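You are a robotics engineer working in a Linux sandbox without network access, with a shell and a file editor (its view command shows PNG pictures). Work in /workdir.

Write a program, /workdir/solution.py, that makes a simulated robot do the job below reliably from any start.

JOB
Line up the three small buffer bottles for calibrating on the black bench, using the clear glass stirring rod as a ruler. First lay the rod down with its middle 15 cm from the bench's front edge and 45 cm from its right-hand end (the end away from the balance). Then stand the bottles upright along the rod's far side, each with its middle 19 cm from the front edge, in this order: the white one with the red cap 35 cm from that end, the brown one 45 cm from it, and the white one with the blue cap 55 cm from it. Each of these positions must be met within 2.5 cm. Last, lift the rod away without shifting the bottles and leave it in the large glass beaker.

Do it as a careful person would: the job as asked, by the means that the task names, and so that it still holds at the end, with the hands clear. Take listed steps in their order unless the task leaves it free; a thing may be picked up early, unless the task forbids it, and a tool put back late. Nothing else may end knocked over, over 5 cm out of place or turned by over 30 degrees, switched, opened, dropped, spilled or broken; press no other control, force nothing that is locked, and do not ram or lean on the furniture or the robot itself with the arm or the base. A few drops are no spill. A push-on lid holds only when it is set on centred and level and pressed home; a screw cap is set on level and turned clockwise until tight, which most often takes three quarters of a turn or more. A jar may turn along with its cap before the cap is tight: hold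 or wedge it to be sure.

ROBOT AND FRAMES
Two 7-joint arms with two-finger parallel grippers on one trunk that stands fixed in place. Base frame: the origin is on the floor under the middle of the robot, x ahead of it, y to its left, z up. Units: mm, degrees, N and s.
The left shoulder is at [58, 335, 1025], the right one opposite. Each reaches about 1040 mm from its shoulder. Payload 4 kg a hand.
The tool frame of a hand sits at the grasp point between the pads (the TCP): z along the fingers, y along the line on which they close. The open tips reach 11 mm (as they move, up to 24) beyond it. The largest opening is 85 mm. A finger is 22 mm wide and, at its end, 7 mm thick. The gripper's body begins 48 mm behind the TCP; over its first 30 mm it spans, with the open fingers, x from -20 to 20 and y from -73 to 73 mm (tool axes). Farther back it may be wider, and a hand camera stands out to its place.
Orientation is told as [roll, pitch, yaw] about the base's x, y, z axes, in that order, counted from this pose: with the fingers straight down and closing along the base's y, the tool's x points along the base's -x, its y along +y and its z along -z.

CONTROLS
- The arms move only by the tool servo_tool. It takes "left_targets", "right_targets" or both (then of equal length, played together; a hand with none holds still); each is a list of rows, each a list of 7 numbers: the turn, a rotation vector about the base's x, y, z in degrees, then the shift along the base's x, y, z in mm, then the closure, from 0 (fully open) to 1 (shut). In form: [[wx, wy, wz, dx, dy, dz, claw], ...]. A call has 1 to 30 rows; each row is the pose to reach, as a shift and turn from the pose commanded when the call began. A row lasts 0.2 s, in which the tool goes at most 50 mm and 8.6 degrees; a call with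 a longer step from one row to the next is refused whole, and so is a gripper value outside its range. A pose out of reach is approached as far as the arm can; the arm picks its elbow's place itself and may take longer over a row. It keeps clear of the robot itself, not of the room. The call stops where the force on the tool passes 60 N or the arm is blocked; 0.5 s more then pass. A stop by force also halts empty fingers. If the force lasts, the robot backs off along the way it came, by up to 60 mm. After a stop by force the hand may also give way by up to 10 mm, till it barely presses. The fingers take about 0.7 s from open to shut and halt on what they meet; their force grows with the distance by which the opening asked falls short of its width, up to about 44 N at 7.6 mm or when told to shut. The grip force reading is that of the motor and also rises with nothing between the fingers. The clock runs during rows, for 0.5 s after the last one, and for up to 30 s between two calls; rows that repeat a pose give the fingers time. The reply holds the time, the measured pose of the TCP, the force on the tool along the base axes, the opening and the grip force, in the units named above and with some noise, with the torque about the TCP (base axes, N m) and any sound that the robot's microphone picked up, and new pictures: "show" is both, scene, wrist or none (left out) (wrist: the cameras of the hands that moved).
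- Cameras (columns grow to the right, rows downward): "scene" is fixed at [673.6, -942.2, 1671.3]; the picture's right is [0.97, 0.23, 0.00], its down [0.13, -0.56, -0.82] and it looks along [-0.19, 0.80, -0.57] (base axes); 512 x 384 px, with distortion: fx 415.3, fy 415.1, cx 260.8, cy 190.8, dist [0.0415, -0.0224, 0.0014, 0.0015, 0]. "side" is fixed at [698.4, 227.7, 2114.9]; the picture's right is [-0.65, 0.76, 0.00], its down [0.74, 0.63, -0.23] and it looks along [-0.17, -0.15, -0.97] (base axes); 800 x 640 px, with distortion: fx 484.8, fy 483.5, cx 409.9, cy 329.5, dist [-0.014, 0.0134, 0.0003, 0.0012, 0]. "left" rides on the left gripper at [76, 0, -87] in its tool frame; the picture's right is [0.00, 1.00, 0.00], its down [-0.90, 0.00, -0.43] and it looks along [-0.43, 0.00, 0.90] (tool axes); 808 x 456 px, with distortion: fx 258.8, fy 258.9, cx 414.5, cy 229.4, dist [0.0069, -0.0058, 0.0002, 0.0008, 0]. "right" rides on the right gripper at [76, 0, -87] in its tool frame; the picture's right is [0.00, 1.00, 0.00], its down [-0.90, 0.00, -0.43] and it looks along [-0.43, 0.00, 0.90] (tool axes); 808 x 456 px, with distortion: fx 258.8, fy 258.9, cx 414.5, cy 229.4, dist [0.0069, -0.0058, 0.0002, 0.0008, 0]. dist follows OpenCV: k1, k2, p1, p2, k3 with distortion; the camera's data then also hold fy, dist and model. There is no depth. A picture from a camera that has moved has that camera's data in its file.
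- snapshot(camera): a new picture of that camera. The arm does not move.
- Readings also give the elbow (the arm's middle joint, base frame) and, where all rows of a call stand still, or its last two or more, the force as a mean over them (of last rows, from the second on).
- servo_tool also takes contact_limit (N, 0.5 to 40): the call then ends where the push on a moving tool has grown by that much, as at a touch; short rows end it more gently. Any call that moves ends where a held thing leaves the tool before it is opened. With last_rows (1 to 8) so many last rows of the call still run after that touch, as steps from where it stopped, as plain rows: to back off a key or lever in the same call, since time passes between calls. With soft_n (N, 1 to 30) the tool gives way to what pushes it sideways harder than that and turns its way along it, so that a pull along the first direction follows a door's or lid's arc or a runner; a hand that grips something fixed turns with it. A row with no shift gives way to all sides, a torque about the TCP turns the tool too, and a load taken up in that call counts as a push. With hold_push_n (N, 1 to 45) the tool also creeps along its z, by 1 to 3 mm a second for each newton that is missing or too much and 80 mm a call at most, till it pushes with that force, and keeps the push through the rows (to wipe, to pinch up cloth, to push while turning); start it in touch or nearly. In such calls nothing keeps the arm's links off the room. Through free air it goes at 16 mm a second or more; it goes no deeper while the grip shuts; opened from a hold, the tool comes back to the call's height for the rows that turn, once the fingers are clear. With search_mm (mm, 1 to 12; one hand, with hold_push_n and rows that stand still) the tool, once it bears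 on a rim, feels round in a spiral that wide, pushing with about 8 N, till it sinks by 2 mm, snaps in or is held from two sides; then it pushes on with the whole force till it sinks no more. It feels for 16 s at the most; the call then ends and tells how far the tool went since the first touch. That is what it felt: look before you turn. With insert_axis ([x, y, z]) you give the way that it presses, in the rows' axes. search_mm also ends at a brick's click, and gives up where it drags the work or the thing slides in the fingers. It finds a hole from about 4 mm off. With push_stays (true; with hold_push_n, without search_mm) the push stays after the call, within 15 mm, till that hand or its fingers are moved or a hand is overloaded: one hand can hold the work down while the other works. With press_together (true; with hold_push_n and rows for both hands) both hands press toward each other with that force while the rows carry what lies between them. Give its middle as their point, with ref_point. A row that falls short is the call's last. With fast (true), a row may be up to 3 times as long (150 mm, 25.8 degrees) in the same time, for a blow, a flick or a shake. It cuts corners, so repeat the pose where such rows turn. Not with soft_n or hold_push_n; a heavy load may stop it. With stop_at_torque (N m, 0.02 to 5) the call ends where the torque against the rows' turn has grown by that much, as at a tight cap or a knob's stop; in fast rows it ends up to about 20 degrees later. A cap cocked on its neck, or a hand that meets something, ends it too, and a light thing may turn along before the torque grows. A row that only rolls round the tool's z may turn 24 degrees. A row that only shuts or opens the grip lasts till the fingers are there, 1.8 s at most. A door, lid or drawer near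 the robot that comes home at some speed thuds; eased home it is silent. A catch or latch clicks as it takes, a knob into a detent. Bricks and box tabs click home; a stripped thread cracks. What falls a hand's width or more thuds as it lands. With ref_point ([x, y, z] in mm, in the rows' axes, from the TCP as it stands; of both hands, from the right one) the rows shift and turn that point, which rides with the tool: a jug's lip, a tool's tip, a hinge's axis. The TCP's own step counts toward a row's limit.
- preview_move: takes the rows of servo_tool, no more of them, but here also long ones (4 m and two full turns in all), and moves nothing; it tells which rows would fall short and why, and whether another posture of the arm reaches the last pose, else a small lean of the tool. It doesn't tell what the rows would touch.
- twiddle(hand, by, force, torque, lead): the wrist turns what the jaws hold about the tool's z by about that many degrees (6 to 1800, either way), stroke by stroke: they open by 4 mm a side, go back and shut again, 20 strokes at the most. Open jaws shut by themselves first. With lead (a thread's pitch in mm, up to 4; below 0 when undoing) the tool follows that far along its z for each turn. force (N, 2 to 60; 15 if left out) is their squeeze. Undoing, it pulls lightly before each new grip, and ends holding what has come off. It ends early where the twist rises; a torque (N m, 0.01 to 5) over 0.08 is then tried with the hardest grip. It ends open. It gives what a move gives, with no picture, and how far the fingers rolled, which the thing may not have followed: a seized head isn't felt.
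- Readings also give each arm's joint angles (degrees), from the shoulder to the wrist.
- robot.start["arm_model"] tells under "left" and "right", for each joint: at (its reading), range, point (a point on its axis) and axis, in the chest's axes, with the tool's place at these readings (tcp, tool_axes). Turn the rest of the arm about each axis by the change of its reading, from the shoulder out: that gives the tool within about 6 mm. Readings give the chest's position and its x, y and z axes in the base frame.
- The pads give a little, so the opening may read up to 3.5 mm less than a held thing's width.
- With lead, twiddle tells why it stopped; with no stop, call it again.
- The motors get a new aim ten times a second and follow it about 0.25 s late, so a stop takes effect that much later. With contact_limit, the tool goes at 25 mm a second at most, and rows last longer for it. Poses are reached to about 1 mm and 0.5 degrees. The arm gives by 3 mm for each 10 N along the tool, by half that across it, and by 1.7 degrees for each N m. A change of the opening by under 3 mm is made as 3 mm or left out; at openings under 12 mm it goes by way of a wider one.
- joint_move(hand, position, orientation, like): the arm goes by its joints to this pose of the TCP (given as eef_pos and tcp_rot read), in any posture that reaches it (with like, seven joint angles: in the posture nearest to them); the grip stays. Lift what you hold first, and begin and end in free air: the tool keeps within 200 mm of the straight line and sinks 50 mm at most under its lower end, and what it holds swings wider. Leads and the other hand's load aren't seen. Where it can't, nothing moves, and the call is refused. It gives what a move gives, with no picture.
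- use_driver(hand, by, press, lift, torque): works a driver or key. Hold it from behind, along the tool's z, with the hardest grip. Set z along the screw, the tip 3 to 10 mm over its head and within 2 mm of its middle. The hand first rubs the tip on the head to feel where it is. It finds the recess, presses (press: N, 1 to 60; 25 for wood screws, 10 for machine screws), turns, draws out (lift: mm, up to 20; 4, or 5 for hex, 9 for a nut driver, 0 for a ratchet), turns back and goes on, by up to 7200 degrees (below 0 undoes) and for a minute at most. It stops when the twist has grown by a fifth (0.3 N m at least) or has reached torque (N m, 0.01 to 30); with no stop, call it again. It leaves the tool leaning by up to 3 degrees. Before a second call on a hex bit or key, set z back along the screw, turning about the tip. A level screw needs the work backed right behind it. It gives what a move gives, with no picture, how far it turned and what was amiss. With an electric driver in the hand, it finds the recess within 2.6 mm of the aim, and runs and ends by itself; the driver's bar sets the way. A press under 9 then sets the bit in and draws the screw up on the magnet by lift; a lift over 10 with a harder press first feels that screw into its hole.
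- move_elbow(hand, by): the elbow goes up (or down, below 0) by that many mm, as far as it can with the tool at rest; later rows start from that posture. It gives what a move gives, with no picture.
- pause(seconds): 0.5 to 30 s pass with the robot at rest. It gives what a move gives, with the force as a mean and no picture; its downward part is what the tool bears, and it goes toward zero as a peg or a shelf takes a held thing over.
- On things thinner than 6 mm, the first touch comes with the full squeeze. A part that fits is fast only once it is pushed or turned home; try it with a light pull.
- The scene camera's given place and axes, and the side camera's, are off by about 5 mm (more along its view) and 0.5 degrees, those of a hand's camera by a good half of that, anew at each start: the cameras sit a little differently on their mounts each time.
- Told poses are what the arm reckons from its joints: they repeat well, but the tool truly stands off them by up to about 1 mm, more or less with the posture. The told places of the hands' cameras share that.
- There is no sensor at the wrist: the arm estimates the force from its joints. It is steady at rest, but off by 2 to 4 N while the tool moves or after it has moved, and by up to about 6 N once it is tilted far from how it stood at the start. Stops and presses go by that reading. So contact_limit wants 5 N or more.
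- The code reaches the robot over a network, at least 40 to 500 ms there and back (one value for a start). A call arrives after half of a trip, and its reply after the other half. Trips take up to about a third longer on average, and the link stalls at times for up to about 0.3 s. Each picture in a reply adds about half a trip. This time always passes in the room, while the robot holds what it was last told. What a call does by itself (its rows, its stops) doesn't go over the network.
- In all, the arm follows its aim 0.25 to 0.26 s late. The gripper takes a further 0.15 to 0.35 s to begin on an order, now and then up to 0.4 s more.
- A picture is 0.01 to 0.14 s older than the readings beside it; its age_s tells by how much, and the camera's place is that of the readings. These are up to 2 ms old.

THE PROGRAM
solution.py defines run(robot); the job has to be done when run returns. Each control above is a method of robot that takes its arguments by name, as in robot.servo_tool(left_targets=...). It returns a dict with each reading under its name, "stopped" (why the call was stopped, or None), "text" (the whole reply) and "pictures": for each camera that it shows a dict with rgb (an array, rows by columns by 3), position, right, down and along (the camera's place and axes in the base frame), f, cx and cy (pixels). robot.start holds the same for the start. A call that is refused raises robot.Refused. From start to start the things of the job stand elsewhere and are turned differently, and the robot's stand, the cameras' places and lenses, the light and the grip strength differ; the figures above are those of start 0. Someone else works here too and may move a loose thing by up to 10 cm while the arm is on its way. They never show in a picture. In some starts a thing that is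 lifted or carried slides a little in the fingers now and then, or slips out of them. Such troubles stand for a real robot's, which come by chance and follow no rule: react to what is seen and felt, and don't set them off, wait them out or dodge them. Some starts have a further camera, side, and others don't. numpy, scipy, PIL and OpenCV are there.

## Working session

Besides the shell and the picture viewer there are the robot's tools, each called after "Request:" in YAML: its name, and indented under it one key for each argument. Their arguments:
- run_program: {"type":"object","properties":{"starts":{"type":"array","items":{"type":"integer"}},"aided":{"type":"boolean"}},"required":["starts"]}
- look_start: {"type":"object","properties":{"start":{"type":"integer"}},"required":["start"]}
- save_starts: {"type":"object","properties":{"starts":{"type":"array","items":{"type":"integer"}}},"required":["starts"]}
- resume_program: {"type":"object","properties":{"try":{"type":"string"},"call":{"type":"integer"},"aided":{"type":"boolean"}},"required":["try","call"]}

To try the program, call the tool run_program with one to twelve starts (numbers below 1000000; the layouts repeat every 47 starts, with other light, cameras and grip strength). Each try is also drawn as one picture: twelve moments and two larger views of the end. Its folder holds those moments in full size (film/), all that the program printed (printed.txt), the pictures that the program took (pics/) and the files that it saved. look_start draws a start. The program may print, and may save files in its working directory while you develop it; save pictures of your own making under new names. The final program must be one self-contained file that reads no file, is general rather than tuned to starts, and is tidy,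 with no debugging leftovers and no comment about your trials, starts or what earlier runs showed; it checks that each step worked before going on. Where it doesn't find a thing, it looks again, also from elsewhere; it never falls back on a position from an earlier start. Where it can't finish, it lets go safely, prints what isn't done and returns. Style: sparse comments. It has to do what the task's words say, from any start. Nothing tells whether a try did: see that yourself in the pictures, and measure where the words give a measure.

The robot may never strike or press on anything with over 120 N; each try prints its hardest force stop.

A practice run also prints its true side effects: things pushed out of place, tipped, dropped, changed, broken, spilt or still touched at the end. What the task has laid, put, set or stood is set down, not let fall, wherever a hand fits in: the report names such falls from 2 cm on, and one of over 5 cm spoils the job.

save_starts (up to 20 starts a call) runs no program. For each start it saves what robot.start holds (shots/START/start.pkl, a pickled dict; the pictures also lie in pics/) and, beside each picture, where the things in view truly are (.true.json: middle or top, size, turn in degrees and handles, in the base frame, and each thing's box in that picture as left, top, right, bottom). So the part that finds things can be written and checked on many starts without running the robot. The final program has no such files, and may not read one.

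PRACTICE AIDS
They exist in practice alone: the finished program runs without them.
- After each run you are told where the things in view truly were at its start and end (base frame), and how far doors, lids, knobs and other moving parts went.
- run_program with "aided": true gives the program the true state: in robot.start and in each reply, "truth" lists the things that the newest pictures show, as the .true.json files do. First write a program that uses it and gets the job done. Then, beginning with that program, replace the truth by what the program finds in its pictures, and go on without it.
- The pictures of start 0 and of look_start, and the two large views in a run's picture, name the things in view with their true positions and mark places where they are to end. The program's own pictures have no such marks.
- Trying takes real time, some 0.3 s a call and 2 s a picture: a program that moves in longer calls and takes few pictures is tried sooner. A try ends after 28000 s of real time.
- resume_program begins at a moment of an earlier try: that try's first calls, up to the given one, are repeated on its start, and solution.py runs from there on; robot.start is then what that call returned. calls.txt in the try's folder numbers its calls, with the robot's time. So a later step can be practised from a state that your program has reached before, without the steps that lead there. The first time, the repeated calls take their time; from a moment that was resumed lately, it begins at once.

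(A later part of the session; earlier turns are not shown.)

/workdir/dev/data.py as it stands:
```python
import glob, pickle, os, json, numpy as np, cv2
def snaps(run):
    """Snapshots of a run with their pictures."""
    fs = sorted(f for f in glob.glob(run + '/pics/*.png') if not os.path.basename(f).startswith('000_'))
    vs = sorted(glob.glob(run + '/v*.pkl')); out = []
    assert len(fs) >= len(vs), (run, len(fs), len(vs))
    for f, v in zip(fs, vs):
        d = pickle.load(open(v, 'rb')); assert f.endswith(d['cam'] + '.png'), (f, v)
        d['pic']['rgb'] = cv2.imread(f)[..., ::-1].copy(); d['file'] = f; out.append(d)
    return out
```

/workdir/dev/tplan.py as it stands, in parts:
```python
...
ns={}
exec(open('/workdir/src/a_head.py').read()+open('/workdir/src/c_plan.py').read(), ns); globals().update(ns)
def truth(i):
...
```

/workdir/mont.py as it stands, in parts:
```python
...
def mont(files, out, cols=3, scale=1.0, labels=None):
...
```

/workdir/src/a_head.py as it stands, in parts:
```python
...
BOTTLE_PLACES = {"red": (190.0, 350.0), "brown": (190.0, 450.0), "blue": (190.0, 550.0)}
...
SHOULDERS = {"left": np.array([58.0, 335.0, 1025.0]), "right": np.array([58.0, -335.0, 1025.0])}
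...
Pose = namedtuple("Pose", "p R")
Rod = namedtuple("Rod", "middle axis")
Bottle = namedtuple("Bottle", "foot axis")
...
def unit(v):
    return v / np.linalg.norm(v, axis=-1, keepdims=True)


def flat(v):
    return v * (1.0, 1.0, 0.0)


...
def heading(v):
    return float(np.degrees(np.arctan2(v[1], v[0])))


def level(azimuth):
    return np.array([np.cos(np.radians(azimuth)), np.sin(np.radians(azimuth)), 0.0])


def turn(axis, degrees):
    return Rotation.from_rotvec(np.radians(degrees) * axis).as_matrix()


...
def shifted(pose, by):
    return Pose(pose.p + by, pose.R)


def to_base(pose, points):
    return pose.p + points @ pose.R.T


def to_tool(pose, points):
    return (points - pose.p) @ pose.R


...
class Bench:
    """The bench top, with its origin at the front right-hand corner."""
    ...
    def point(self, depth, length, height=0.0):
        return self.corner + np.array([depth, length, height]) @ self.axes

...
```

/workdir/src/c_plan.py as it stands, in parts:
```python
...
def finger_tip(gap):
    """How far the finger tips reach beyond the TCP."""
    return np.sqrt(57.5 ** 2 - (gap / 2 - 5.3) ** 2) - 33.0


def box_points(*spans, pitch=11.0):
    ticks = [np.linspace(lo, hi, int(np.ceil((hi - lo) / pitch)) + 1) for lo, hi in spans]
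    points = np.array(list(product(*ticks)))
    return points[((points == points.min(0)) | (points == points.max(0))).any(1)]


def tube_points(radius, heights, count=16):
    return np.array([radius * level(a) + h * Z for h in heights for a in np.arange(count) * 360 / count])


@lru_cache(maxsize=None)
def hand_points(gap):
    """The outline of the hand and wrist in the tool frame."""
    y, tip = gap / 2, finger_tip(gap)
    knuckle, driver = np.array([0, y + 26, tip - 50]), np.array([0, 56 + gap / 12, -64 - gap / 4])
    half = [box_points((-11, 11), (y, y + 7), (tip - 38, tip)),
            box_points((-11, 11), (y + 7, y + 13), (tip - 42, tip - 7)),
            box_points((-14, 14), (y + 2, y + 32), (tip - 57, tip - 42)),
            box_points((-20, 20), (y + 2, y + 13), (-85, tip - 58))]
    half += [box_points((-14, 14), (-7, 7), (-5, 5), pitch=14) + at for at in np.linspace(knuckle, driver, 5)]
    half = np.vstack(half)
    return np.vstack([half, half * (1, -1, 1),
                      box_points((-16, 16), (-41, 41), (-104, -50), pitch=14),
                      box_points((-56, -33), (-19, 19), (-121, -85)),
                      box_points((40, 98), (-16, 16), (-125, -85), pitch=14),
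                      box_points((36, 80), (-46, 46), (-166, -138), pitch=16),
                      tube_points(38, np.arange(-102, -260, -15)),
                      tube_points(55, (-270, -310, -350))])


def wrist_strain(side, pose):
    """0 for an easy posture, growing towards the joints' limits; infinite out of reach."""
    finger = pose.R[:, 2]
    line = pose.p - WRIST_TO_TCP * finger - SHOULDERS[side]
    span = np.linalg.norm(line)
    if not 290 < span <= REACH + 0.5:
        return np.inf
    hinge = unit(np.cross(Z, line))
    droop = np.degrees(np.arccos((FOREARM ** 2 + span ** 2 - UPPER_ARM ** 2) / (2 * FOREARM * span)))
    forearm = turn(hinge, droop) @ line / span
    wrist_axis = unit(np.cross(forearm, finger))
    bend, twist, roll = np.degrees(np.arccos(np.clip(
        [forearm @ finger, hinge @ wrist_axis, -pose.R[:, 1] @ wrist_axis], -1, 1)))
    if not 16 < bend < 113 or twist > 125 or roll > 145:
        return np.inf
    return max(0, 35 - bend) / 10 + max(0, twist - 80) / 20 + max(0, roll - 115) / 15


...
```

View /workdir/view/a.png

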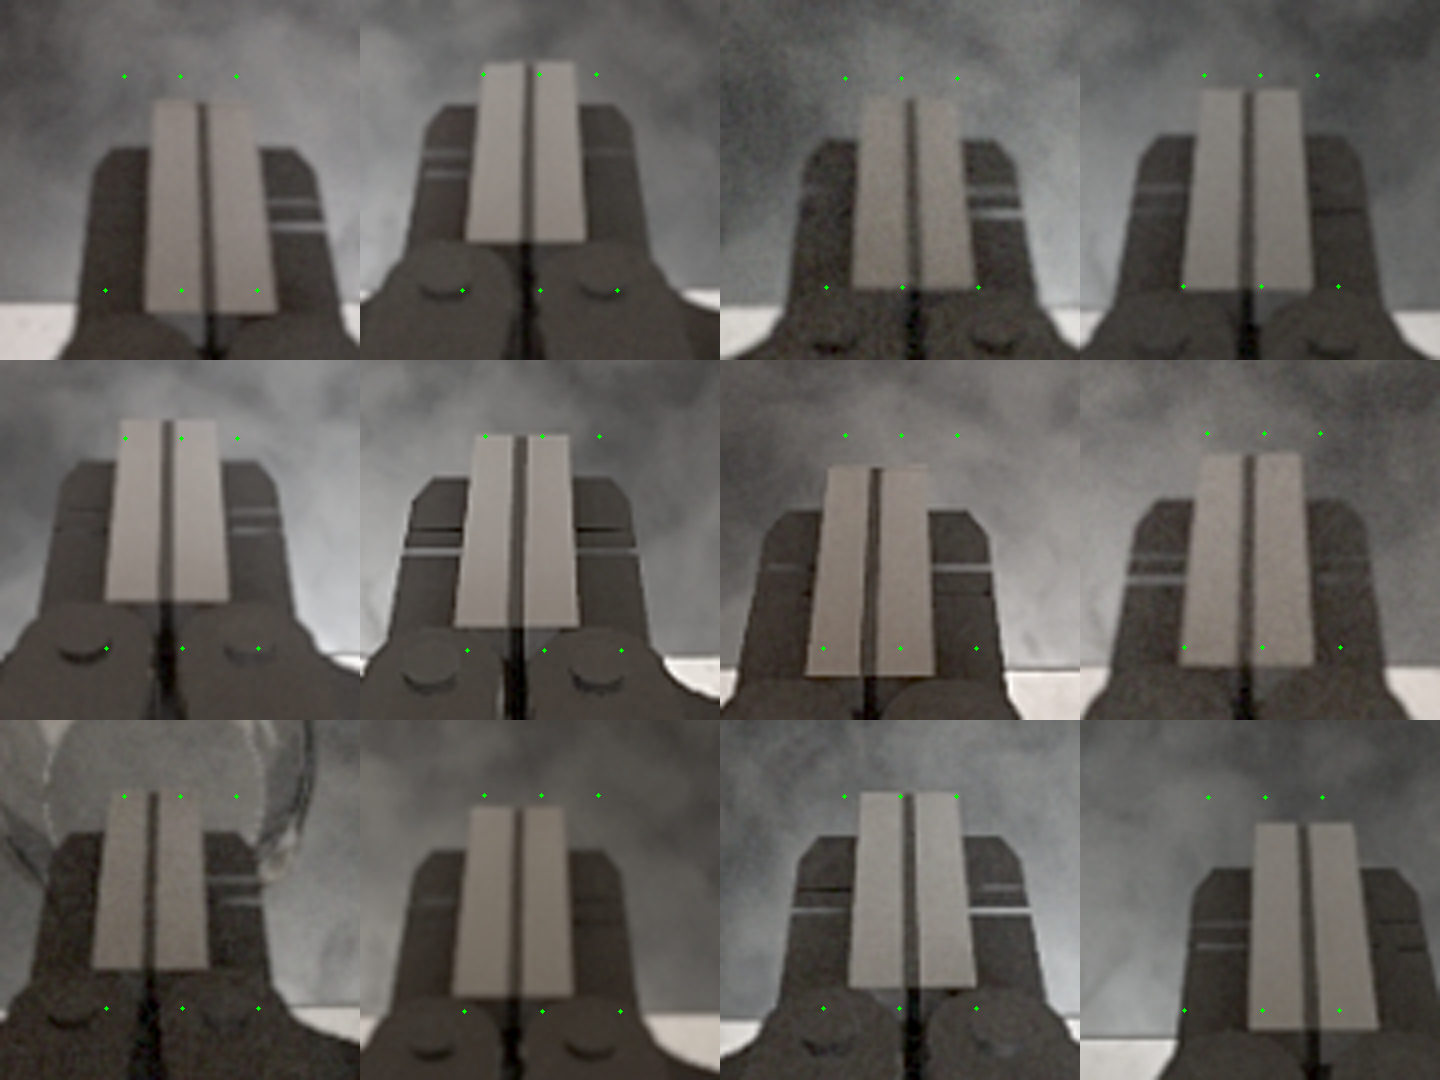

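```bash
cd /workdir && cat > src/b_view.py <<'EOF'


# ---------------------------------------------------------------- pictures

def blur(image, sigma):
    return cv2.GaussianBlur(image, (0, 0), sigma)


def grid(origin, a, b, span_a, span_b, pitch):
    """Points on a plane: rows step along a, columns along b."""
    s, t = (np.arange(lo, hi + pitch / 2, pitch) for lo, hi in (span_a, span_b))
    return origin + s[:, None, None] * a + t[None, :, None] * b


def peak(scores):
    return np.unravel_index(np.nanargmax(scores), scores.shape)


def camera_pose(picture):
    return Pose(np.array(picture["position"]), np.column_stack([picture[k] for k in ("right", "down", "along")]))


class View:
    """A hand camera's picture; mount is the camera's told pose in the tool frame."""

    def __init__(self, picture, mount, correction, gap):
        self.picture, told = picture, camera_pose(picture)
        R = told.R @ mount.R.T
        self.tool = Pose(told.p - R @ mount.p, R)
        self.camera = shifted(told, R @ correction)
        rgb = blur(picture["rgb"].astype(np.float32), 0.6) + 4
        self.rgb = rgb / np.median(rgb / rgb.mean(2, keepdims=True), axis=(0, 1))
        self.shade = np.log(self.rgb.mean(2))
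        self.free = 1 - self.silhouette([to_base(self.tool, part) for part in finger_parts(round(gap))], 4)

    def project(self, points):
        x, y, z = np.moveaxis(to_tool(self.camera, points), -1, 0)
        x, y = (np.clip(c / np.maximum(z, 1e-3), -2.2, 2.2) for c in (x, y))
        k1, k2, p1, p2, k3 = self.picture.get("dist", np.zeros(5))
        r2 = x * x + y * y
        capped = np.minimum(r2, 3.5)
        gain = 1 + capped * (k1 + capped * (k2 + capped * k3))
        u = x * gain + 2 * p1 * x * y + p2 * (r2 + 2 * x * x)
        v = y * gain + 2 * p2 * x * y + p1 * (r2 + 2 * y * y)
        f = self.picture["f"]
        return np.stack([u * f + self.picture["cx"], v * self.picture.get("fy", f) + self.picture["cy"]], -1)

    def sample(self, points, *images):
        """Each image's values where the points (rows by columns by 3) appear; 0 outside it."""
        pixels = self.project(points).astype(np.float32)
        return [cv2.remap(image, pixels, None, cv2.INTER_LINEAR) for image in images]

    def silhouette(self, solids, margin=0):
        """1 where any of the convex solids, each given by its points, appears."""
        mask = np.zeros(self.shade.shape, np.uint8)
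        for points in solids:
            cv2.fillConvexPoly(mask, cv2.convexHull(np.round(self.project(points)).astype(np.int32)), 1)
        return cv2.dilate(mask, np.ones((2 * margin + 1,) * 2, np.uint8)).astype(np.float32)


def mount_error(view, mount):
    """How far the camera sits off its told place, from where the shut finger pads appear."""
    tip, pitch, slack = finger_tip(0), 0.25, 12
    model = grid(11 * X, Z, Y, (tip - 26, tip + 7), (-11, 11), pitch)
    y, z = np.abs(model[..., 1]), model[..., 2]
    pattern = np.select([z > tip, y < 0.6, y < 6.2, z > tip - 8], [0.7, 0.2, 1.0, 0.7], 0.0)
    field = grid(11 * X, Z, Y, (tip - 26 - slack, tip + 7 + slack), (-11 - slack, 11 + slack), pitch)
    seen, = view.sample(to_base(view.tool, field), view.shade)
    match = cv2.matchTemplate(seen, blur(pattern.astype(np.float32), 1.5), cv2.TM_CCOEFF_NORMED)
    dz, dy = np.array(peak(match)) * pitch - slack
    pad, offset = 11 * X + (tip - 8) * Z, dz * Z + dy * Y
    sight = unit(pad - mount.p)
    return -(offset - (offset @ sight) * sight), match.max()
EOF
python3 - <<'EOF'
s=open('/workdir/src/c_plan.py').read()
old=s[s.index('@lru_cache(maxsize=None)\ndef hand_points'):s.index('def wrist_strain')]
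new='''@lru_cache(maxsize=None)
def finger_parts(gap):
    """The outlines of the fingers' links and the palm in the tool frame."""
    y, tip = gap / 2, finger_tip(gap)
    knuckle, driver = np.array([0, y + 26, tip - 50]), np.array([0, 56 + gap / 12, -64 - gap / 4])
    half = [box_points((-11, 11), (y, y + 7), (tip - 38, tip)),
            box_points((-11, 11), (y + 7, y + 13), (tip - 42, tip - 7)),
            box_points((-14, 14), (y + 2, y + 32), (tip - 57, tip - 42)),
            box_points((-20, 20), (y + 2, y + 13), (-85, tip - 58)),
            np.vstack([box_points((-14, 14), (-7, 7), (-5, 5), pitch=14) + at
                       for at in np.linspace(knuckle, driver, 5)])]
    return [*half, *(part * (1, -1, 1) for part in half), box_points((-16, 16), (-41, 41), (-104, -50), pitch=14)]


@lru_cache(maxsize=None)
def hand_points(gap):
    """The outline of the hand and wrist in the tool frame."""
    return np.vstack([*finger_parts(gap),
                      box_points((-56, -33), (-19, 19), (-121, -85)),
                      box_points((40, 98), (-16, 16), (-125, -85), pitch=14),
                      box_points((36, 80), (-46, 46), (-166, -138), pitch=16),
                      tube_points(38, np.arange(-102, -260, -15)),
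                      tube_points(55, (-270, -310, -350))])


'''
open('/workdir/src/c_plan.py','w').write(s.replace(old,new))
EOF
cat > dev/lib.py <<'EOF'
import sys, json, glob, time, os, pickle
sys.path.insert(0,'/workdir/dev'); sys.path.insert(0,'/workdir')
from data import snaps; from mont import mont
for _f in ('a_head','b_view','b_find','c_plan'):
    if os.path.exists(f'/workdir/src/{_f}.py'): exec(compile(open(f'/workdir/src/{_f}.py').read(), _f, 'exec'), globals())
_st = pickle.load(open('/workdir/shots/0/start.pkl','rb'))
def _mount(side):
    R = Rotation.from_euler('xyz', _st[side+'_tcp_rot'], degrees=True).as_matrix() @ np.diag([-1,1,-1]); P = Pose(np.array(_st[side+'_eef_pos']), R)
    c = camera_pose(_st['pictures'][side]); return Pose(to_tool(P, c.p), R.T @ c.R)
MOUNT = {s: _mount(s) for s in SHOULDERS}
def tr(T):
    b=T['bench']['top']; bench=Bench(np.array([b[0]-230,b[1]-500,835.]),X)
    f=lambda n:np.array([*T[n]['centre'][:2],835.]) if n in T else None
    return dict(bench=bench,bottles={k:Bottle(f(k),Z) for k in BOTTLE_PLACES},beaker=f('beaker'),rod=Rod(np.array(T['rod']['centre'],float)+(0,0,.5),level(T['rod']['yaw'])))
def load(run, calib=True):
    ds = snaps(run); corr = {}
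    for d in ds:
        s = d['cam']
        if s not in corr:
            corr[s], q = mount_error(View(d['pic'], MOUNT[s], np.zeros(3), d['gap']), MOUNT[s]) if calib else (np.zeros(3), 0)
        d['view'] = View(d['pic'], MOUNT[s], corr[s], d['gap']); d['corr'] = corr[s]; d.update(tr(d['truth']))
    return ds
def show(a, lo=None, hi=None):
    a = np.nan_to_num(np.asarray(a, np.float32)); lo = a.min() if lo is None else lo; hi = a.max() if hi is None else hi
    g = np.clip((a-lo)/(hi-lo+1e-9)*255,0,255).astype(np.uint8)
    return cv2.cvtColor(g, cv2.COLOR_GRAY2BGR) if g.ndim == 2 else g[..., ::-1].copy()
RUNS = lambda p: sorted(glob.glob('/workdir/runs/'+p))
EOF
cat > /tmp/t2.py <<'EOF'
import sys; sys.path.insert(0,'/workdir/dev')
from lib import *
print(MOUNT)
E=[]; acc=[]
for r in RUNS('01[012]_*'):
    ds=snaps(r)
    for s in SHOULDERS:
        es=[mount_error(View(d['pic'],MOUNT[s],np.zeros(3),0),MOUNT[s]) for d in ds if d['cam']==s and d['gap']<1][:4]
        print(r[-11:],s[0],' | '.join(f'{e[0]:5.1f} {e[1]:5.1f} {e[2]:5.1f} q{q:.2f}' for e,q in es)); E.append(es[0][0])
        d=[d for d in ds if d['cam']==s][0]; v=View(d['pic'],MOUNT[s],es[0][0],0)
        im,=v.sample(to_base(v.tool,grid(11*X,-Z,Y,(-40,25),(-20,20),0.125)),v.shade); acc.append(im-np.median(im))
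print(np.mean(E,0),np.std(E,0))
m=show(np.mean(acc,0)); 
for z in (24.4,16.4): cv2.line(m,(0,int((40-z)*8)),(20,int((40-z)*8)),(0,255,0))
for y in (-6.2,6.2): cv2.line(m,(int((20+y)*8),0),(int((20+y)*8),100),(0,255,0))
d=load(RUNS('011_start1')[0]); ims=[m]
for k in (0,4,7):
    v=d[k]['view']; im=show(v.shade); im[...,2]=np.where(v.free>0,im[...,2],np.minimum(im[...,2].astype(int)+70,255)); ims.append(im)
mont(ims,'/workdir/view/a.png',cols=2)
EOF
python3 /tmp/t2.py
```

```text
{'left': Pose(p=array([ 76.04617899,   0.63299326, -87.63285903]), R=array([[-1.04323345e-03, -9.02653154e-01, -4.30423176e-01],
       [ 9.99999699e-01, -4.74113329e-04, -1.55398064e-03],
       [ 1.20182262e-03, -4.30425229e-01,  9.02652605e-01]])), 'right': Pose(p=array([ 75.84984478,   0.31615123, -86.63319857]), R=array([[-3.51177239e-04, -9.02652805e-01, -4.30329460e-01],
       [ 1.00000411e+00, -1.76946528e-04, -4.70760388e-04],
       [ 2.55280815e-04, -4.30325576e-01,  9.02654637e-01]]))}
/010_start0 l   1.8   0.8   1.1 q0.88 |   1.8   0.8   1.1 q0.89 |   1.8   1.0   1.1 q0.88 |   1.7   0.8   1.1 q0.89
/010_start0 r   2.9   0.5   1.8 q0.91 |   2.9   0.8   1.8 q0.91 |   2.9   0.5   1.8 q0.91 |   2.9   0.5   1.8 q0.91
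010_start13 l   0.8  -0.5   0.5 q0.94 |   0.8  -0.2   0.5 q0.94 |   0.8  -0.2   0.5 q0.93 |   0.8  -0.5   0.5 q0.94
010_start13 r   1.7  -1.7   1.1 q0.94 |   1.8  -1.5   1.1 q0.94 |   1.8  -1.5   1.1 q0.94 |   1.8  -1.5   1.1 q0.94
/011_start1 l   3.6  -0.2   2.3 q0.89 |   3.6  -0.2   2.3 q0.89 |   3.6  -0.5   2.3 q0.91 |   3.7  -0.2   2.3 q0.89
/011_start1 r   2.5   1.5   1.6 q0.91 |   2.4   1.5   1.5 q0.91 |   2.4   1.5   1.5 q0.91 |   2.4   1.5   1.5 q0.92
011_start13 l   0.8  -0.2   0.5 q0.94 |   0.8  -0.2   0.5 q0.94 |   0.8  -0.5   0.5 q0.94 |   0.8  -0.5   0.5 q0.94
011_start13 r   1.8  -1.5   1.1 q0.94 |   1.8  -1.5   1.1 q0.94 |   1.8  -1.5   1.1 q0.94 |   1.8  -1.5   1.1 q0.94
/011_start2 l   2.8   1.8   1.8 q0.88 |   2.8   2.0   1.8 q0.88 |   2.8   2.0   1.8 q0.88 |   2.8   1.8   1.8 q0.88
/011_start2 r   1.4  -2.5   0.8 q0.89 |   1.2  -2.5   0.8 q0.89 |   1.4  -2.5   0.8 q0.89 |   1.4  -2.5   0.8 q0.89
/011_start3 l   4.7  -1.7   2.9 q0.88 |   4.6  -2.0   2.9 q0.89 |   4.6  -2.0   2.9 q0.89 |   4.6  -2.0   2.9 q0.88
/011_start3 r   0.3   0.0   0.2 q0.90 |   0.3   0.0   0.2 q0.90 |   0.3   0.0   0.2 q0.90 |   0.3  -0.2   0.2 q0.90
/011_start4 l   2.5  -0.2   1.5 q0.91 |   2.6  -0.2   1.6 q0.90 |   2.6  -0.2   1.6 q0.91 |   2.6  -0.2   1.6 q0.90
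/011_start4 r   2.0  -0.5   1.3 q0.96 |   2.0  -0.7   1.3 q0.96 |   2.0  -0.5   1.3 q0.96 |   2.0  -0.5   1.3 q0.96
/011_start5 l   5.2  -2.4   3.2 q0.91 |   5.2  -2.4   3.2 q0.91 |   5.2  -2.7   3.2 q0.92 |   5.2  -2.4   3.2 q0.92
/011_start5 r   3.3  -2.2   2.1 q0.92 |   3.2  -2.0   2.0 q0.92 |   3.2  -2.0   2.0 q0.92 |   3.2  -2.0   2.0 q0.92
/011_start6 l   2.5  -1.7   1.5 q0.90 |   2.4  -1.7   1.5 q0.89 |   2.5  -1.7   1.5 q0.89 |   2.5  -1.7   1.5 q0.90
/011_start6 r   1.6   1.0   1.0 q0.88 |   1.6   1.0   1.0 q0.89 |   1.6   1.0   1.0 q0.89 |   1.6   1.0   1.0 q0.89
/011_start7 l   3.5  -3.2   2.2 q0.86 |   3.5  -3.2   2.2 q0.86 |   3.5  -3.2   2.2 q0.86 |   3.5  -3.2   2.2 q0.86
/011_start7 r   3.4  -0.7   2.1 q0.90 |   3.4  -0.5   2.1 q0.90 |   3.4  -0.7   2.1 q0.90 |   3.4  -0.7   2.1 q0.90
012_start47 l   4.8  -3.2   3.0 q0.89 |   4.8  -3.2   3.0 q0.91 |   5.1  -3.2   3.2 q0.86
012_start47 r   0.4   1.0   0.3 q0.94 |   0.8   1.0   0.5 q0.92 |   0.9   1.0   0.6 q0.87 |   0.6   1.0   0.4 q0.94
012_start48 l   2.9  -1.7   1.8 q0.87 |   3.2  -1.7   2.0 q0.85 |   3.4  -1.7   2.1 q0.80
012_start48 r   2.1   1.0   1.4 q0.93 |   2.1   0.8   1.4 q0.95 |   2.6   1.0   1.6 q0.88 |   2.1   0.8   1.4 q0.97
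012_start49 l  -0.5   0.5  -0.3 q0.95 |  -0.2   0.2  -0.1 q0.93 |  -0.6   0.2  -0.4 q0.92
012_start49 r   1.2   1.5   0.8 q0.91 |   1.4   1.5   0.9 q0.94 |   1.6   1.5   1.0 q0.85 |   1.4   1.5   0.9 q0.95
012_start50 l   4.9   2.5   3.1 q0.87 |   4.9   2.5   3.1 q0.88 |   5.3   2.6   3.3 q0.83
012_start50 r   3.3   1.8   2.1 q0.92 |   3.3   1.8   2.1 q0.94 |   3.7   1.8   2.3 q0.86 |   3.3   1.8   2.1 q0.96
012_start51 l   1.2   2.3   0.8 q0.88 |   1.2   2.0   0.8 q0.89 |   1.3   2.0   0.9 q0.88
012_start51 r   2.5   1.8   1.6 q0.91 |   2.9   1.8   1.9 q0.90 |   2.9   2.0   1.9 q0.81 |   2.6   2.0   1.6 q0.91
012_start52 l   1.5  -1.2   0.9 q0.93 |   1.6  -1.2   1.0 q0.93 |   1.6  -1.2   1.0 q0.91
012_start52 r   3.7  -3.5   2.3 q0.95 |   3.7  -3.7   2.3 q0.93 |   4.0  -3.5   2.5 q0.87 |   3.7  -3.7   2.3 q0.93
012_start53 l   2.8   0.3   1.8 q0.89 |   2.8   0.0   1.8 q0.89 |   2.9   0.3   1.8 q0.86
012_start53 r   1.7  -1.2   1.1 q0.92 |   1.8  -1.2   1.1 q0.91 |   1.8  -1.2   1.1 q0.90 |   1.8  -1.2   1.1 q0.92
012_start54 l   1.2   1.0   0.8 q0.92 |   1.3   1.3   0.9 q0.92 |   1.6   1.0   1.0 q0.90
012_start54 r   0.0  -0.7  -0.0 q0.96 |   0.0  -0.7  -0.0 q0.96 |   0.3  -0.7   0.2 q0.92 |   0.1  -0.7   0.1 q0.97
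012_start55 l   2.5   0.8   1.6 q0.91 |   2.7   1.0   1.7 q0.91 |   2.9   0.8   1.8 q0.86
012_start55 r   3.3   1.5   2.1 q0.85 |   3.3   1.3   2.1 q0.90 |   3.8   1.5   2.4 q0.78 |   3.3   1.5   2.1 q0.91
012_start56 l   0.4   2.8   0.3 q0.93 |   0.6   2.8   0.4 q0.90 |   0.4   2.8   0.3 q0.93
012_start56 r   0.6   0.0   0.4 q0.93 |   0.6  -0.2   0.4 q0.93 |   1.0   0.0   0.6 q0.85 |   0.6   0.0   0.4 q0.93
012_start57 l   3.0  -1.2   1.9 q0.92 |   3.2  -1.2   2.0 q0.92 |   3.4  -1.2   2.1 q0.89
012_start57 r   1.8   3.5   1.1 q0.95 |   2.3   3.3   1.4 q0.93 |   2.1   3.5   1.4 q0.89 |   1.9   3.5   1.2 q0.96
012_start58 l   0.3   1.8   0.2 q0.93 |   0.4   1.8   0.3 q0.94 |   0.4   1.8   0.3 q0.94
012_start58 r   2.5   1.5   1.6 q0.93 |   2.5   1.5   1.6 q0.89 |   2.8   1.5   1.8 q0.85 |   2.6   1.5   1.6 q0.94
[ 2.21363286 -0.02876664  1.38985799] [1.35361708 1.71384107 0.84540404]
```

View /workdir/view/a.png

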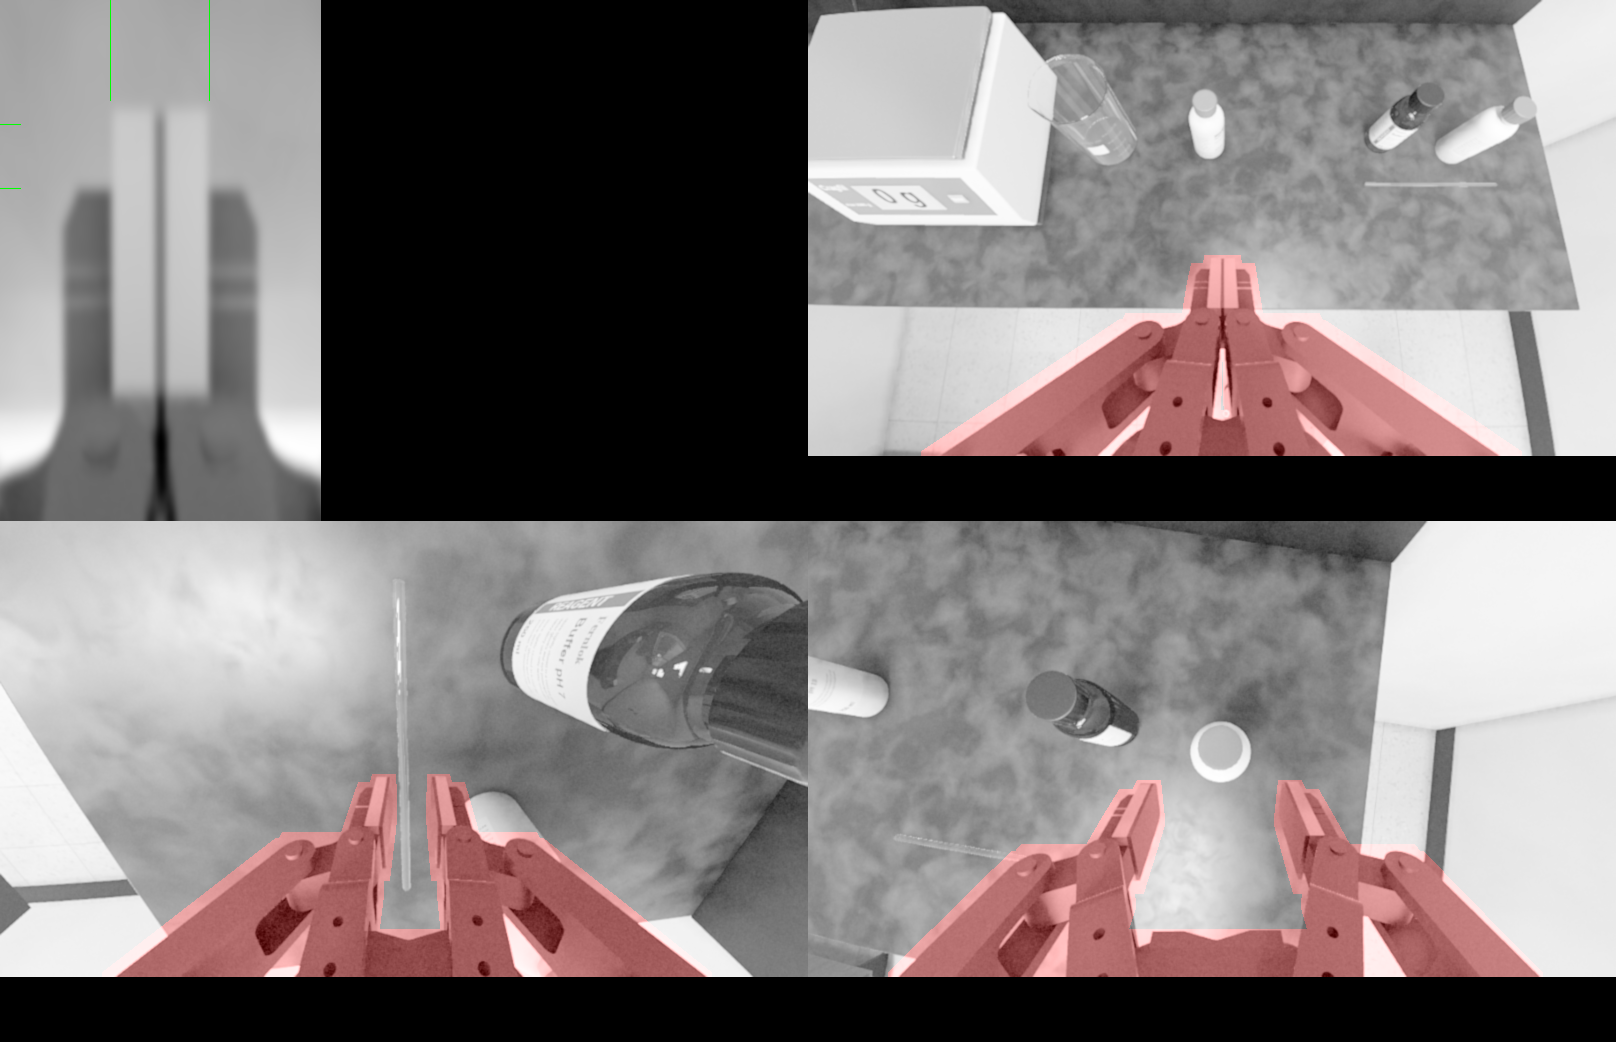

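```bash
cd /workdir && python3 - <<'EOF'
s=open('src/b_view.py').read()
s=s.replace("tip, pitch, slack = finger_tip(0), 0.25, 12","tip, pitch, slack = 21.7, 0.25, 14").replace("z > tip - 8]","z > tip - 10.2]").replace("[0.7, 0.2, 1.0, 0.7]","[0.75, 0.3, 1.0, 0.75]")
open('src/b_view.py','w').write(s)
EOF
cat > /tmp/t3.py <<'EOF'
import sys; sys.path.insert(0,'/workdir/dev')
from lib import *
np.set_printoptions(precision=2,suppress=True,linewidth=200)
for r in RUNS('011_start[12]')+RUNS('012_start4[78]'):
    for s in SHOULDERS:
        out=[]
        for d in snaps(r):
            if d['cam']!=s: continue
            pose=Pose(np.array(d['pos']),Rotation.from_euler('xyz',d['rot'],degrees=True).as_matrix()@np.diag([-1,1,-1]))
            out.append(to_tool(pose,d['pic']['position']))
        print(r[-8:],s,*out[:7])
for i in range(6):
    st=pickle.load(open(f'/workdir/shots/{i}/start.pkl','rb'))
    for side in SHOULDERS:
        R = Rotation.from_euler('xyz', st[side+'_tcp_rot'], degrees=True).as_matrix() @ np.diag([-1,1,-1]); P = Pose(np.array(st[side+'_eef_pos']), R)
        c = camera_pose(st['pictures'][side]); print(i,side,to_tool(P,c.p),(R.T@c.R)[:,2],st[side+'_eef_pos'],st[side+'_tcp_rot'])
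E=[mount_error(View(d['pic'],MOUNT[d['cam']],np.zeros(3),0),MOUNT[d['cam']]) for r in RUNS('01[12]_*') for d in snaps(r)[:2]]
print(np.mean([e[0] for e in E],0),np.std([e[0] for e in E],0),min(e[1] for e in E))
EOF
python3 /tmp/t3.py
```

```text
1_start1 left [ 76.26  -0.52 -87.95] [ 76.64  -0.63 -87.97] [ 76.55  -0.54 -87.67] [ 76.44  -0.5  -87.87] [ 76.8   -0.48 -87.68] [ 76.36  -0.52 -87.85] [ 76.92  -0.36 -88.02]
1_start1 right [ 75.71  -0.28 -86.34] [ 75.77  -0.67 -86.41] [ 76.85  -0.41 -86.05] [ 75.2   -1.2  -85.81] [ 76.14  -0.89 -86.68] [ 75.64  -0.97 -86.42] [ 75.82  -0.61 -86.86]
1_start2 left [ 77.06   0.62 -87.38] [ 77.01   0.53 -87.63] [ 76.78   0.31 -87.65] [ 77.44   0.89 -87.54] [ 76.7    0.49 -87.73] [ 77.07   0.55 -87.14] [ 77.29   0.8  -87.32]
1_start2 right [ 75.89   0.79 -86.25] [ 75.88   1.   -86.41] [ 75.85   0.   -86.27] [ 76.     0.52 -86.23] [ 75.52   0.25 -87.05] [ 76.08   0.42 -86.18] [ 75.39   1.29 -86.32]
_start47 left [ 77.64  -0.17 -87.13] [ 77.89   0.24 -87.31] [ 77.66   0.12 -87.14]
_start47 right [ 76.69  -0.13 -86.16] [ 76.46  -0.11 -86.52] [ 76.84   0.33 -85.28] [ 76.55   0.41 -85.97]
_start48 left [ 76.49  -0.24 -88.1 ] [ 76.47  -0.19 -88.24] [ 76.63  -0.28 -88.14]
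_start48 right [ 75.25  -0.02 -86.9 ] [ 74.9   -0.8  -86.93] [ 75.95  -0.72 -86.11] [ 75.73  -0.34 -86.7 ]
0 left [ 76.05   0.63 -87.63] [-0.43 -0.    0.9 ] [408.1, 212.8, 1172.5] [0.0, -0.1, 0.1]
0 right [ 75.85   0.32 -86.63] [-0.43 -0.    0.9 ] [316.0, -569.5, 1172.5] [-0.1, -0.1, -0.1]
1 left [ 77.1   0.7 -87.8] [-0.43 -0.    0.9 ] [341.9, 157.4, 1172.4] [0.0, 0.0, 0.0]
1 right [ 76.55   0.58 -86.43] [-0.43  0.    0.9 ] [330.7, -551.4, 1172.5] [0.1, -0.1, 0.1]
2 left [ 76.3  -0.4 -87.8] [-0.43  0.    0.9 ] [342.7, 154.8, 1172.1] [0.0, 0.0, 0.0]
2 right [ 76.2  -0.8 -86.4] [-0.43  0.    0.9 ] [344.6, -150.4, 1214.4] [0.0, 0.0, 0.0]
3 left [ 76.1   0.4 -87.6] [-0.43  0.    0.9 ] [319.6, 198.7, 1214.4] [0.0, 0.0, 0.0]
3 right [ 75.6   0.6 -86.3] [-0.43  0.    0.9 ] [330.1, -553.0, 1172.4] [0.0, 0.0, 0.0]
4 left [ 76.9    0.35 -87.7 ] [-0.43  0.    0.9 ] [358.5, 114.1, 1172.5] [-0.1, 0.0, 0.0]
4 right [ 77.    0.7 -86.4] [-0.43  0.    0.9 ] [312.1, -573.2, 1172.3] [0.0, 0.0, 0.0]
5 left [ 77.05   0.47 -87.77] [-0.43 -0.    0.9 ] [358.7, 111.4, 1202.2] [0.0, 0.1, -0.1]
5 right [ 77.3    0.55 -86.4 ] [-0.43 -0.    0.9 ] [396.4, -232.7, 1172.3] [0.1, 0.0, 0.0]
[ 0.2  -0.02  0.13] [1.41 1.76 0.9 ] 0.84312207
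```

```bash
cd /workdir && cat > src/b_find.py <<'EOF'


# ---------------------------------------------------------------- finding things

def find_bench_height(views):
    """The height at which two views of the mottled top agree."""
    heights, scores = np.arange(650.0, 1000.0, 3.0), []
    for height in heights:
        patch = grid(height * Z, X, Y, (600, 920), (-160, 160), 3.0)
        shades = [view.sample(patch, view.shade)[0] for view in views]
        a, b = (np.clip(blur(shade, 1) - blur(shade, 6), -0.1, 0.1) for shade in shades)
        scores.append(cv2.matchTemplate(a, b[3:-3], cv2.TM_CCOEFF_NORMED).max())
    return heights[np.argmax(scores)] if max(scores) > 0.3 else None


def edge_points(view, height, inward, across, span, extent):
    """Where the light floor gives way to the dark top, going inward."""
    points = grid(height * Z, inward, across, span, extent, 1.5)
    shade, free = view.sample(points, view.shade, view.free)

    def mean(image, lo, hi):
        return np.mean([np.roll(image, -k, 0) for k in range(lo, hi + 1)], 0)

    step = mean(shade, -3, -1) - mean(shade, 1, 3)
    lasting = mean(shade, -3, -1) - mean(shade, 20, 45)
    step[(mean(free, -4, 4) < 0.99) | (lasting < 0.4)] = 0
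    step[:4] = step[-45:] = 0
    rows, columns = step.argmax(0), np.arange(step.shape[1])
    return points[rows, columns][step[rows, columns] > 0.4]


def fit_edge(points, inward, across):
    """A point on the straight edge that most of the points lie on, and its inward normal."""
    best = points[:0]
    for angle in np.arange(-15, 15.1, 0.5):
        depths = points @ turn(Z, angle) @ inward
        if len(points):
            counts, bins = np.histogram(depths, np.arange(depths.min() - 4, depths.max() + 6, 2))
            middle = bins[1 + np.argmax(counts[1:] + counts[:-1])]
            best = max(best, points[np.abs(depths - middle) < 2.5], key=len)
    if len(best) < 60:
        return None
    slope = np.polyfit(best @ across, best @ inward, 1)[0]
    return best.mean(0), unit(inward - slope * across)


def find_bench(views, height):
    near = [view for view in views if view.camera.p[1] < 0]
    front = fit_edge(np.vstack([edge_points(view, height, X, Y, (400, 800), view.camera.p[1] + np.array([-330, 330]))
                                for view in views]), X, Y)
    end = fit_edge(np.vstack([edge_points(view, height, Y, X, (-750, -150), (450, 950)) for view in near]), Y, X)
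    if front is None or end is None:
        return None
    (on_front, inward), on_end = front, end[0]
    return Bench(on_end - ((on_end - on_front) @ inward) * inward, inward)
EOF
cat > /tmp/t4.py <<'EOF'
import sys; sys.path.insert(0,'/workdir/dev')
from lib import *
np.set_printoptions(precision=1,suppress=True,linewidth=200)
for r in RUNS('01[012]_*'):
    ds=load(r); vs=[d['view'] for d in ds[:2]]; t=time.time()
    h=find_bench_height(vs); t1=time.time()-t; b=find_bench(vs,835.); T=ds[0]['bench']
    print(r[-11:],h,b.corner-T.corner,round(heading(b.inward),2),b.point(190,450)-T.point(190,450),f'{t1:.1f} {time.time()-t:.1f}s')
EOF
python3 /tmp/t4.py
```

```text
/010_start0 836.0 [8.8 3.1 0. ] -0.03 [9.  3.1 0. ] 0.2 0.2s
010_start13 839.0 [5.9 0.2 0. ] -0.28 [ 8.1 -0.8  0. ] 0.2 0.2s
/011_start1 839.0 [5.1 6.  0. ] -0.42 [8.4 4.6 0. ] 0.2 0.2s
011_start13 839.0 [ 7.6 -0.3  0. ] -0.14 [ 8.8 -0.8  0. ] 0.2 0.2s
/011_start2 836.0 [5.1 6.8 0. ] -0.26 [7.2 5.9 0. ] 0.2 0.2s
/011_start3 830.0 [7.5 2.4 0. ] 0.02 [7.3 2.5 0. ] 0.2 0.2s
/011_start4 839.0 [8.  4.1 0. ] 0.0 [8.  4.2 0. ] 0.2 0.2s
/011_start5 839.0 [1.8 5.5 0. ] -0.19 [3.3 4.9 0. ] 0.2 0.2s
/011_start6 836.0 [8.7 6.8 0. ] 0.04 [8.4 6.9 0. ] 0.2 0.2s
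/011_start7 836.0 [9.4 4.5 0. ] -0.01 [9.5 4.5 0. ] 0.2 0.2s
012_start47 833.0 [7.  4.5 0. ] -0.04 [7.3 4.3 0. ] 0.2 0.2s
012_start48 833.0 [6.2 1.5 0. ] -0.06 [6.7 1.3 0. ] 0.2 0.2s
012_start49 836.0 [8.3 1.9 0. ] -0.08 [8.9 1.6 0. ] 0.2 0.2s
012_start50 839.0 [3.4 2.2 0. ] -0.2 [5.  1.6 0. ] 0.2 0.2s
012_start51 830.0 [9.7 6.2 0. ] -0.01 [9.7 6.2 0. ] 0.2 0.2s
012_start52 836.0 [ 6.4 -0.1  0. ] 0.01 [ 6.3 -0.1  0. ] 0.2 0.2s
012_start53 830.0 [7.1 3.5 0. ] 0.01 [7.  3.5 0. ] 0.2 0.2s
012_start54 836.0 [6.  3.5 0. ] -0.13 [6.9 3.1 0. ] 0.2 0.2s
012_start55 836.0 [8.5 4.6 0. ] 0.02 [8.3 4.7 0. ] 0.2 0.2s
012_start56 830.0 [9.4 2.3 0. ] -0.02 [9.5 2.2 0. ] 0.2 0.2s
012_start57 833.0 [7.7 3.5 0. ] 0.06 [7.2 3.8 0. ] 0.2 0.2s
012_start58 833.0 [7.6 2.9 0. ] -0.06 [8.1 2.6 0. ] 0.2 0.2s
```

```bash
cd /workdir && python3 - <<'EOF'
s=open('src/b_find.py').read()
old=s[s.index('def edge_points'):s.index('def fit_edge')]
new='''def edge_points(view, height, inward, across, span, extent):
    """Where the light floor gives way to the dark top, going inward."""
    points = grid(height * Z, inward, across, span, extent, 1.5)
    light, free = view.sample(points, np.exp(view.shade), view.free)

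    def mean(image, lo, hi):
        return np.mean([np.roll(image, -k, 0) for k in range(lo, hi + 1)], 0)

    outside = mean(light, -4, -2)
    step = mean(light, -2, -1) - mean(light, 1, 2)
    step[(mean(free, -4, 4) < 0.99) | (outside < 1.5 * np.maximum(mean(light, 2, 4), mean(light, 20, 45)))] = 0
    step[:4] = step[-45:] = 0
    rows, columns = step.argmax(0), np.arange(step.shape[1])
    return points[rows, columns][step[rows, columns] > 0]


'''
open('src/b_find.py','w').write(s.replace(old,new))
EOF
python3 /tmp/t4.py | awk '{print}' | cut -c1-70; python3 -c "
import json
for t in json.load(open('shots/0/pics/000_scene.true.json'))['things']: print(t)
" | cut -c1-330
```

```text
/010_start0 836.0 [8.  3.1 0. ] -0.06 [8.5 3.  0. ] 0.2 0.2s
010_start13 839.0 [ 7.2 -1.2  0. ] -0.1 [ 8.  -1.5  0. ] 0.2 0.2s
/011_start1 839.0 [5.6 5.3 0. ] -0.35 [8.4 4.1 0. ] 0.2 0.2s
011_start13 839.0 [ 7.3 -1.2  0. ] -0.1 [ 8.  -1.5  0. ] 0.2 0.2s
/011_start2 836.0 [4.8 6.1 0. ] -0.22 [6.5 5.4 0. ] 0.2 0.2s
/011_start3 830.0 [7.6 2.3 0. ] 0.06 [7.1 2.5 0. ] 0.2 0.2s
/011_start4 839.0 [6.9 3.3 0. ] -0.06 [7.4 3.1 0. ] 0.2 0.2s
/011_start5 839.0 [0.7 5.9 0. ] -0.25 [2.7 5.  0. ] 0.2 0.2s
/011_start6 836.0 [12.2  5.5  0. ] 0.38 [9.2 6.7 0. ] 0.2 0.2s
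/011_start7 836.0 [8.9 4.4 0. ] -0.0 [9.  4.4 0. ] 0.2 0.2s
012_start47 833.0 [6.7 3.6 0. ] -0.07 [7.3 3.4 0. ] 0.2 0.2s
012_start48 833.0 [6.6 0.8 0. ] 0.02 [6.5 0.9 0. ] 0.2 0.2s
012_start49 836.0 [8.2 1.2 0. ] -0.08 [8.8 1.  0. ] 0.2 0.2s
012_start50 839.0 [2.3 2.  0. ] -0.27 [4.5 1.1 0. ] 0.2 0.2s
012_start51 830.0 [9.3 6.1 0. ] -0.02 [9.5 6.  0. ] 0.2 0.2s
012_start52 836.0 [ 6.3 -1.1  0. ] 0.04 [ 6. -1.  0.] 0.2 0.2s
012_start53 830.0 [7. 3. 0.] 0.01 [6.9 3.  0. ] 0.2 0.2s
012_start54 836.0 [6.  3.2 0. ] -0.1 [6.8 2.8 0. ] 0.2 0.2s
012_start55 836.0 [7.4 4.3 0. ] -0.05 [7.8 4.2 0. ] 0.2 0.2s
012_start56 830.0 [9.5 1.8 0. ] 0.03 [9.2 1.9 0. ] 0.2 0.2s
012_start57 833.0 [7.8 2.7 0. ] 0.13 [6.8 3.2 0. ] 0.2 0.2s
012_start58 833.0 [6.8 2.3 0. ] -0.07 [7.3 2.  0. ] 0.2 0.2s
{'name': 'stirring rod', 'centre': [722.0, -202.0, 838.0], 'size': [250.0, 7.0, 7.0], 'yaw': 90.0, 'tilt': 0, 'foot_top_z': [835.0, 842.0], 'box': [343, 265, 352, 342]}
{'name': 'balance bench top', 'top': [760.0, 50.0, 835.0], 'size': [360.0, 800.0], 'yaw': 0.0}
{'name': 'acid buffer bottle', 'centre': [839.0, -180.0, 900.0], 'size': [56.0, 56.0, 130.0], 'yaw': -29.0, 'tilt': 0, 'foot_top_z': [835.0, 964.0], 'box': [385, 268, 415, 312]}
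{'name': 'neutral buffer bottle', 'centre': [859.0, -81.0, 900.0], 'size': [56.0, 56.0, 130.0], 'yaw': 76.0, 'tilt': 0, 'foot_top_z': [835.0, 964.0], 'box': [392, 242, 421, 275]}
{'name': 'alkaline buffer bottle', 'centre': [868.0, 58.0, 900.0], 'size': [56.0, 56.0, 130.0], 'yaw': -17.0, 'tilt': 0, 'foot_top_z': [835.0, 964.0], 'box': [394, 211, 421, 246]}
{'name': 'large beaker', 'centre': [611.0, 419.0, 908.0], 'size': [112.0, 112.0, 146.0], 'yaw': 176.0, 'tilt': 0, 'foot_top_z': [835.0, 981.0], 'box': [315, 127, 350, 175]}
```

View /workdir/start0/pics/000_side.png

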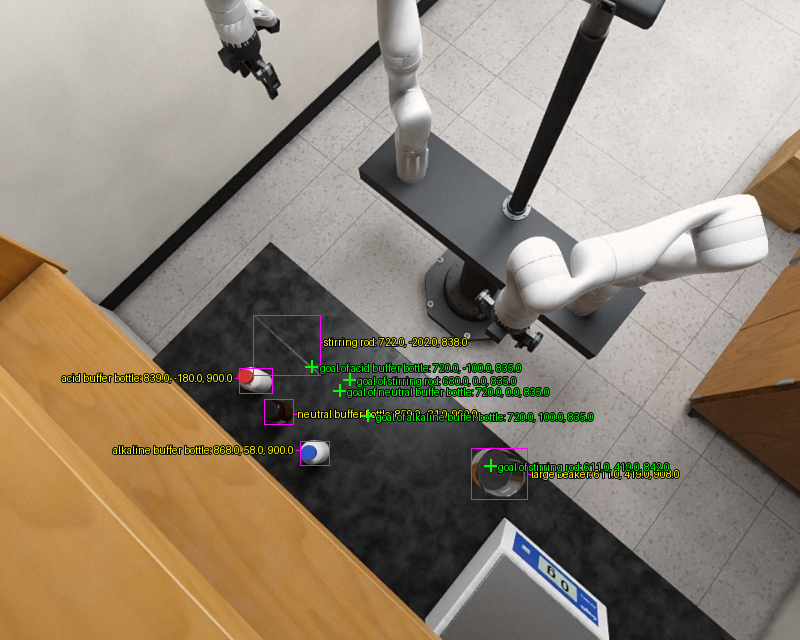

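```bash
cd /workdir && ls start0 start0/pics; cat start0/pics/000_side.json; ls -d */ 
```

```text
start0:
pics

start0/pics:
000_left.json
000_left.png
000_right.json
000_right.png
000_scene.json
000_scene.png
000_side.json
000_side.png
{"position": [698.4, 227.7, 2114.9], "right": [-0.6514, 0.7587, 0.0], "down": [0.7389, 0.6344, -0.2272], "along": [-0.1724, -0.148, -0.9739], "f": 484.8, "cx": 409.9, "cy": 329.5, "fy": 483.5, "dist": [-0.014, 0.0134, 0.0003, 0.0012, 0], "model": "radial", "age_s": 0.02}dev/
pics/
runs/
shots/
src/
start0/
view/
```

```bash
cd /workdir && cat > /tmp/t5.py <<'EOF'
import sys; sys.path.insert(0,'/workdir/dev')
from lib import *
ims=[]; prof=[]
for r in RUNS('011_start[1-6]'):
    ds=load(r)
    for k,d in enumerate(ds):
        if k<2 or '_rerod' in d['who']:
            v=d['view']; rod=d['rod']
            P=grid(flat(rod.middle)+838.5*Z,np.cross(rod.axis,Z),rod.axis,(-20,20),(-150,150),1/3)
            s,f=v.sample(P,v.shade,v.free); m=np.median(s[f>.5]); im=show(s,m-.7,m+1.0); im[...,2]=np.where(f>.5,im[...,2],120)
            for c in (75,825): cv2.line(im,(c,0),(c,25),(0,255,0))
            cv2.line(im,(0,60),(30,60),(0,255,0)); cv2.line(im,(870,60),(900,60),(0,255,0)); ims.append(im)
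mont(ims[:24],'/workdir/view/a.png',cols=2)
EOF
python3 /tmp/t5.py
```

```text
(no output)
```

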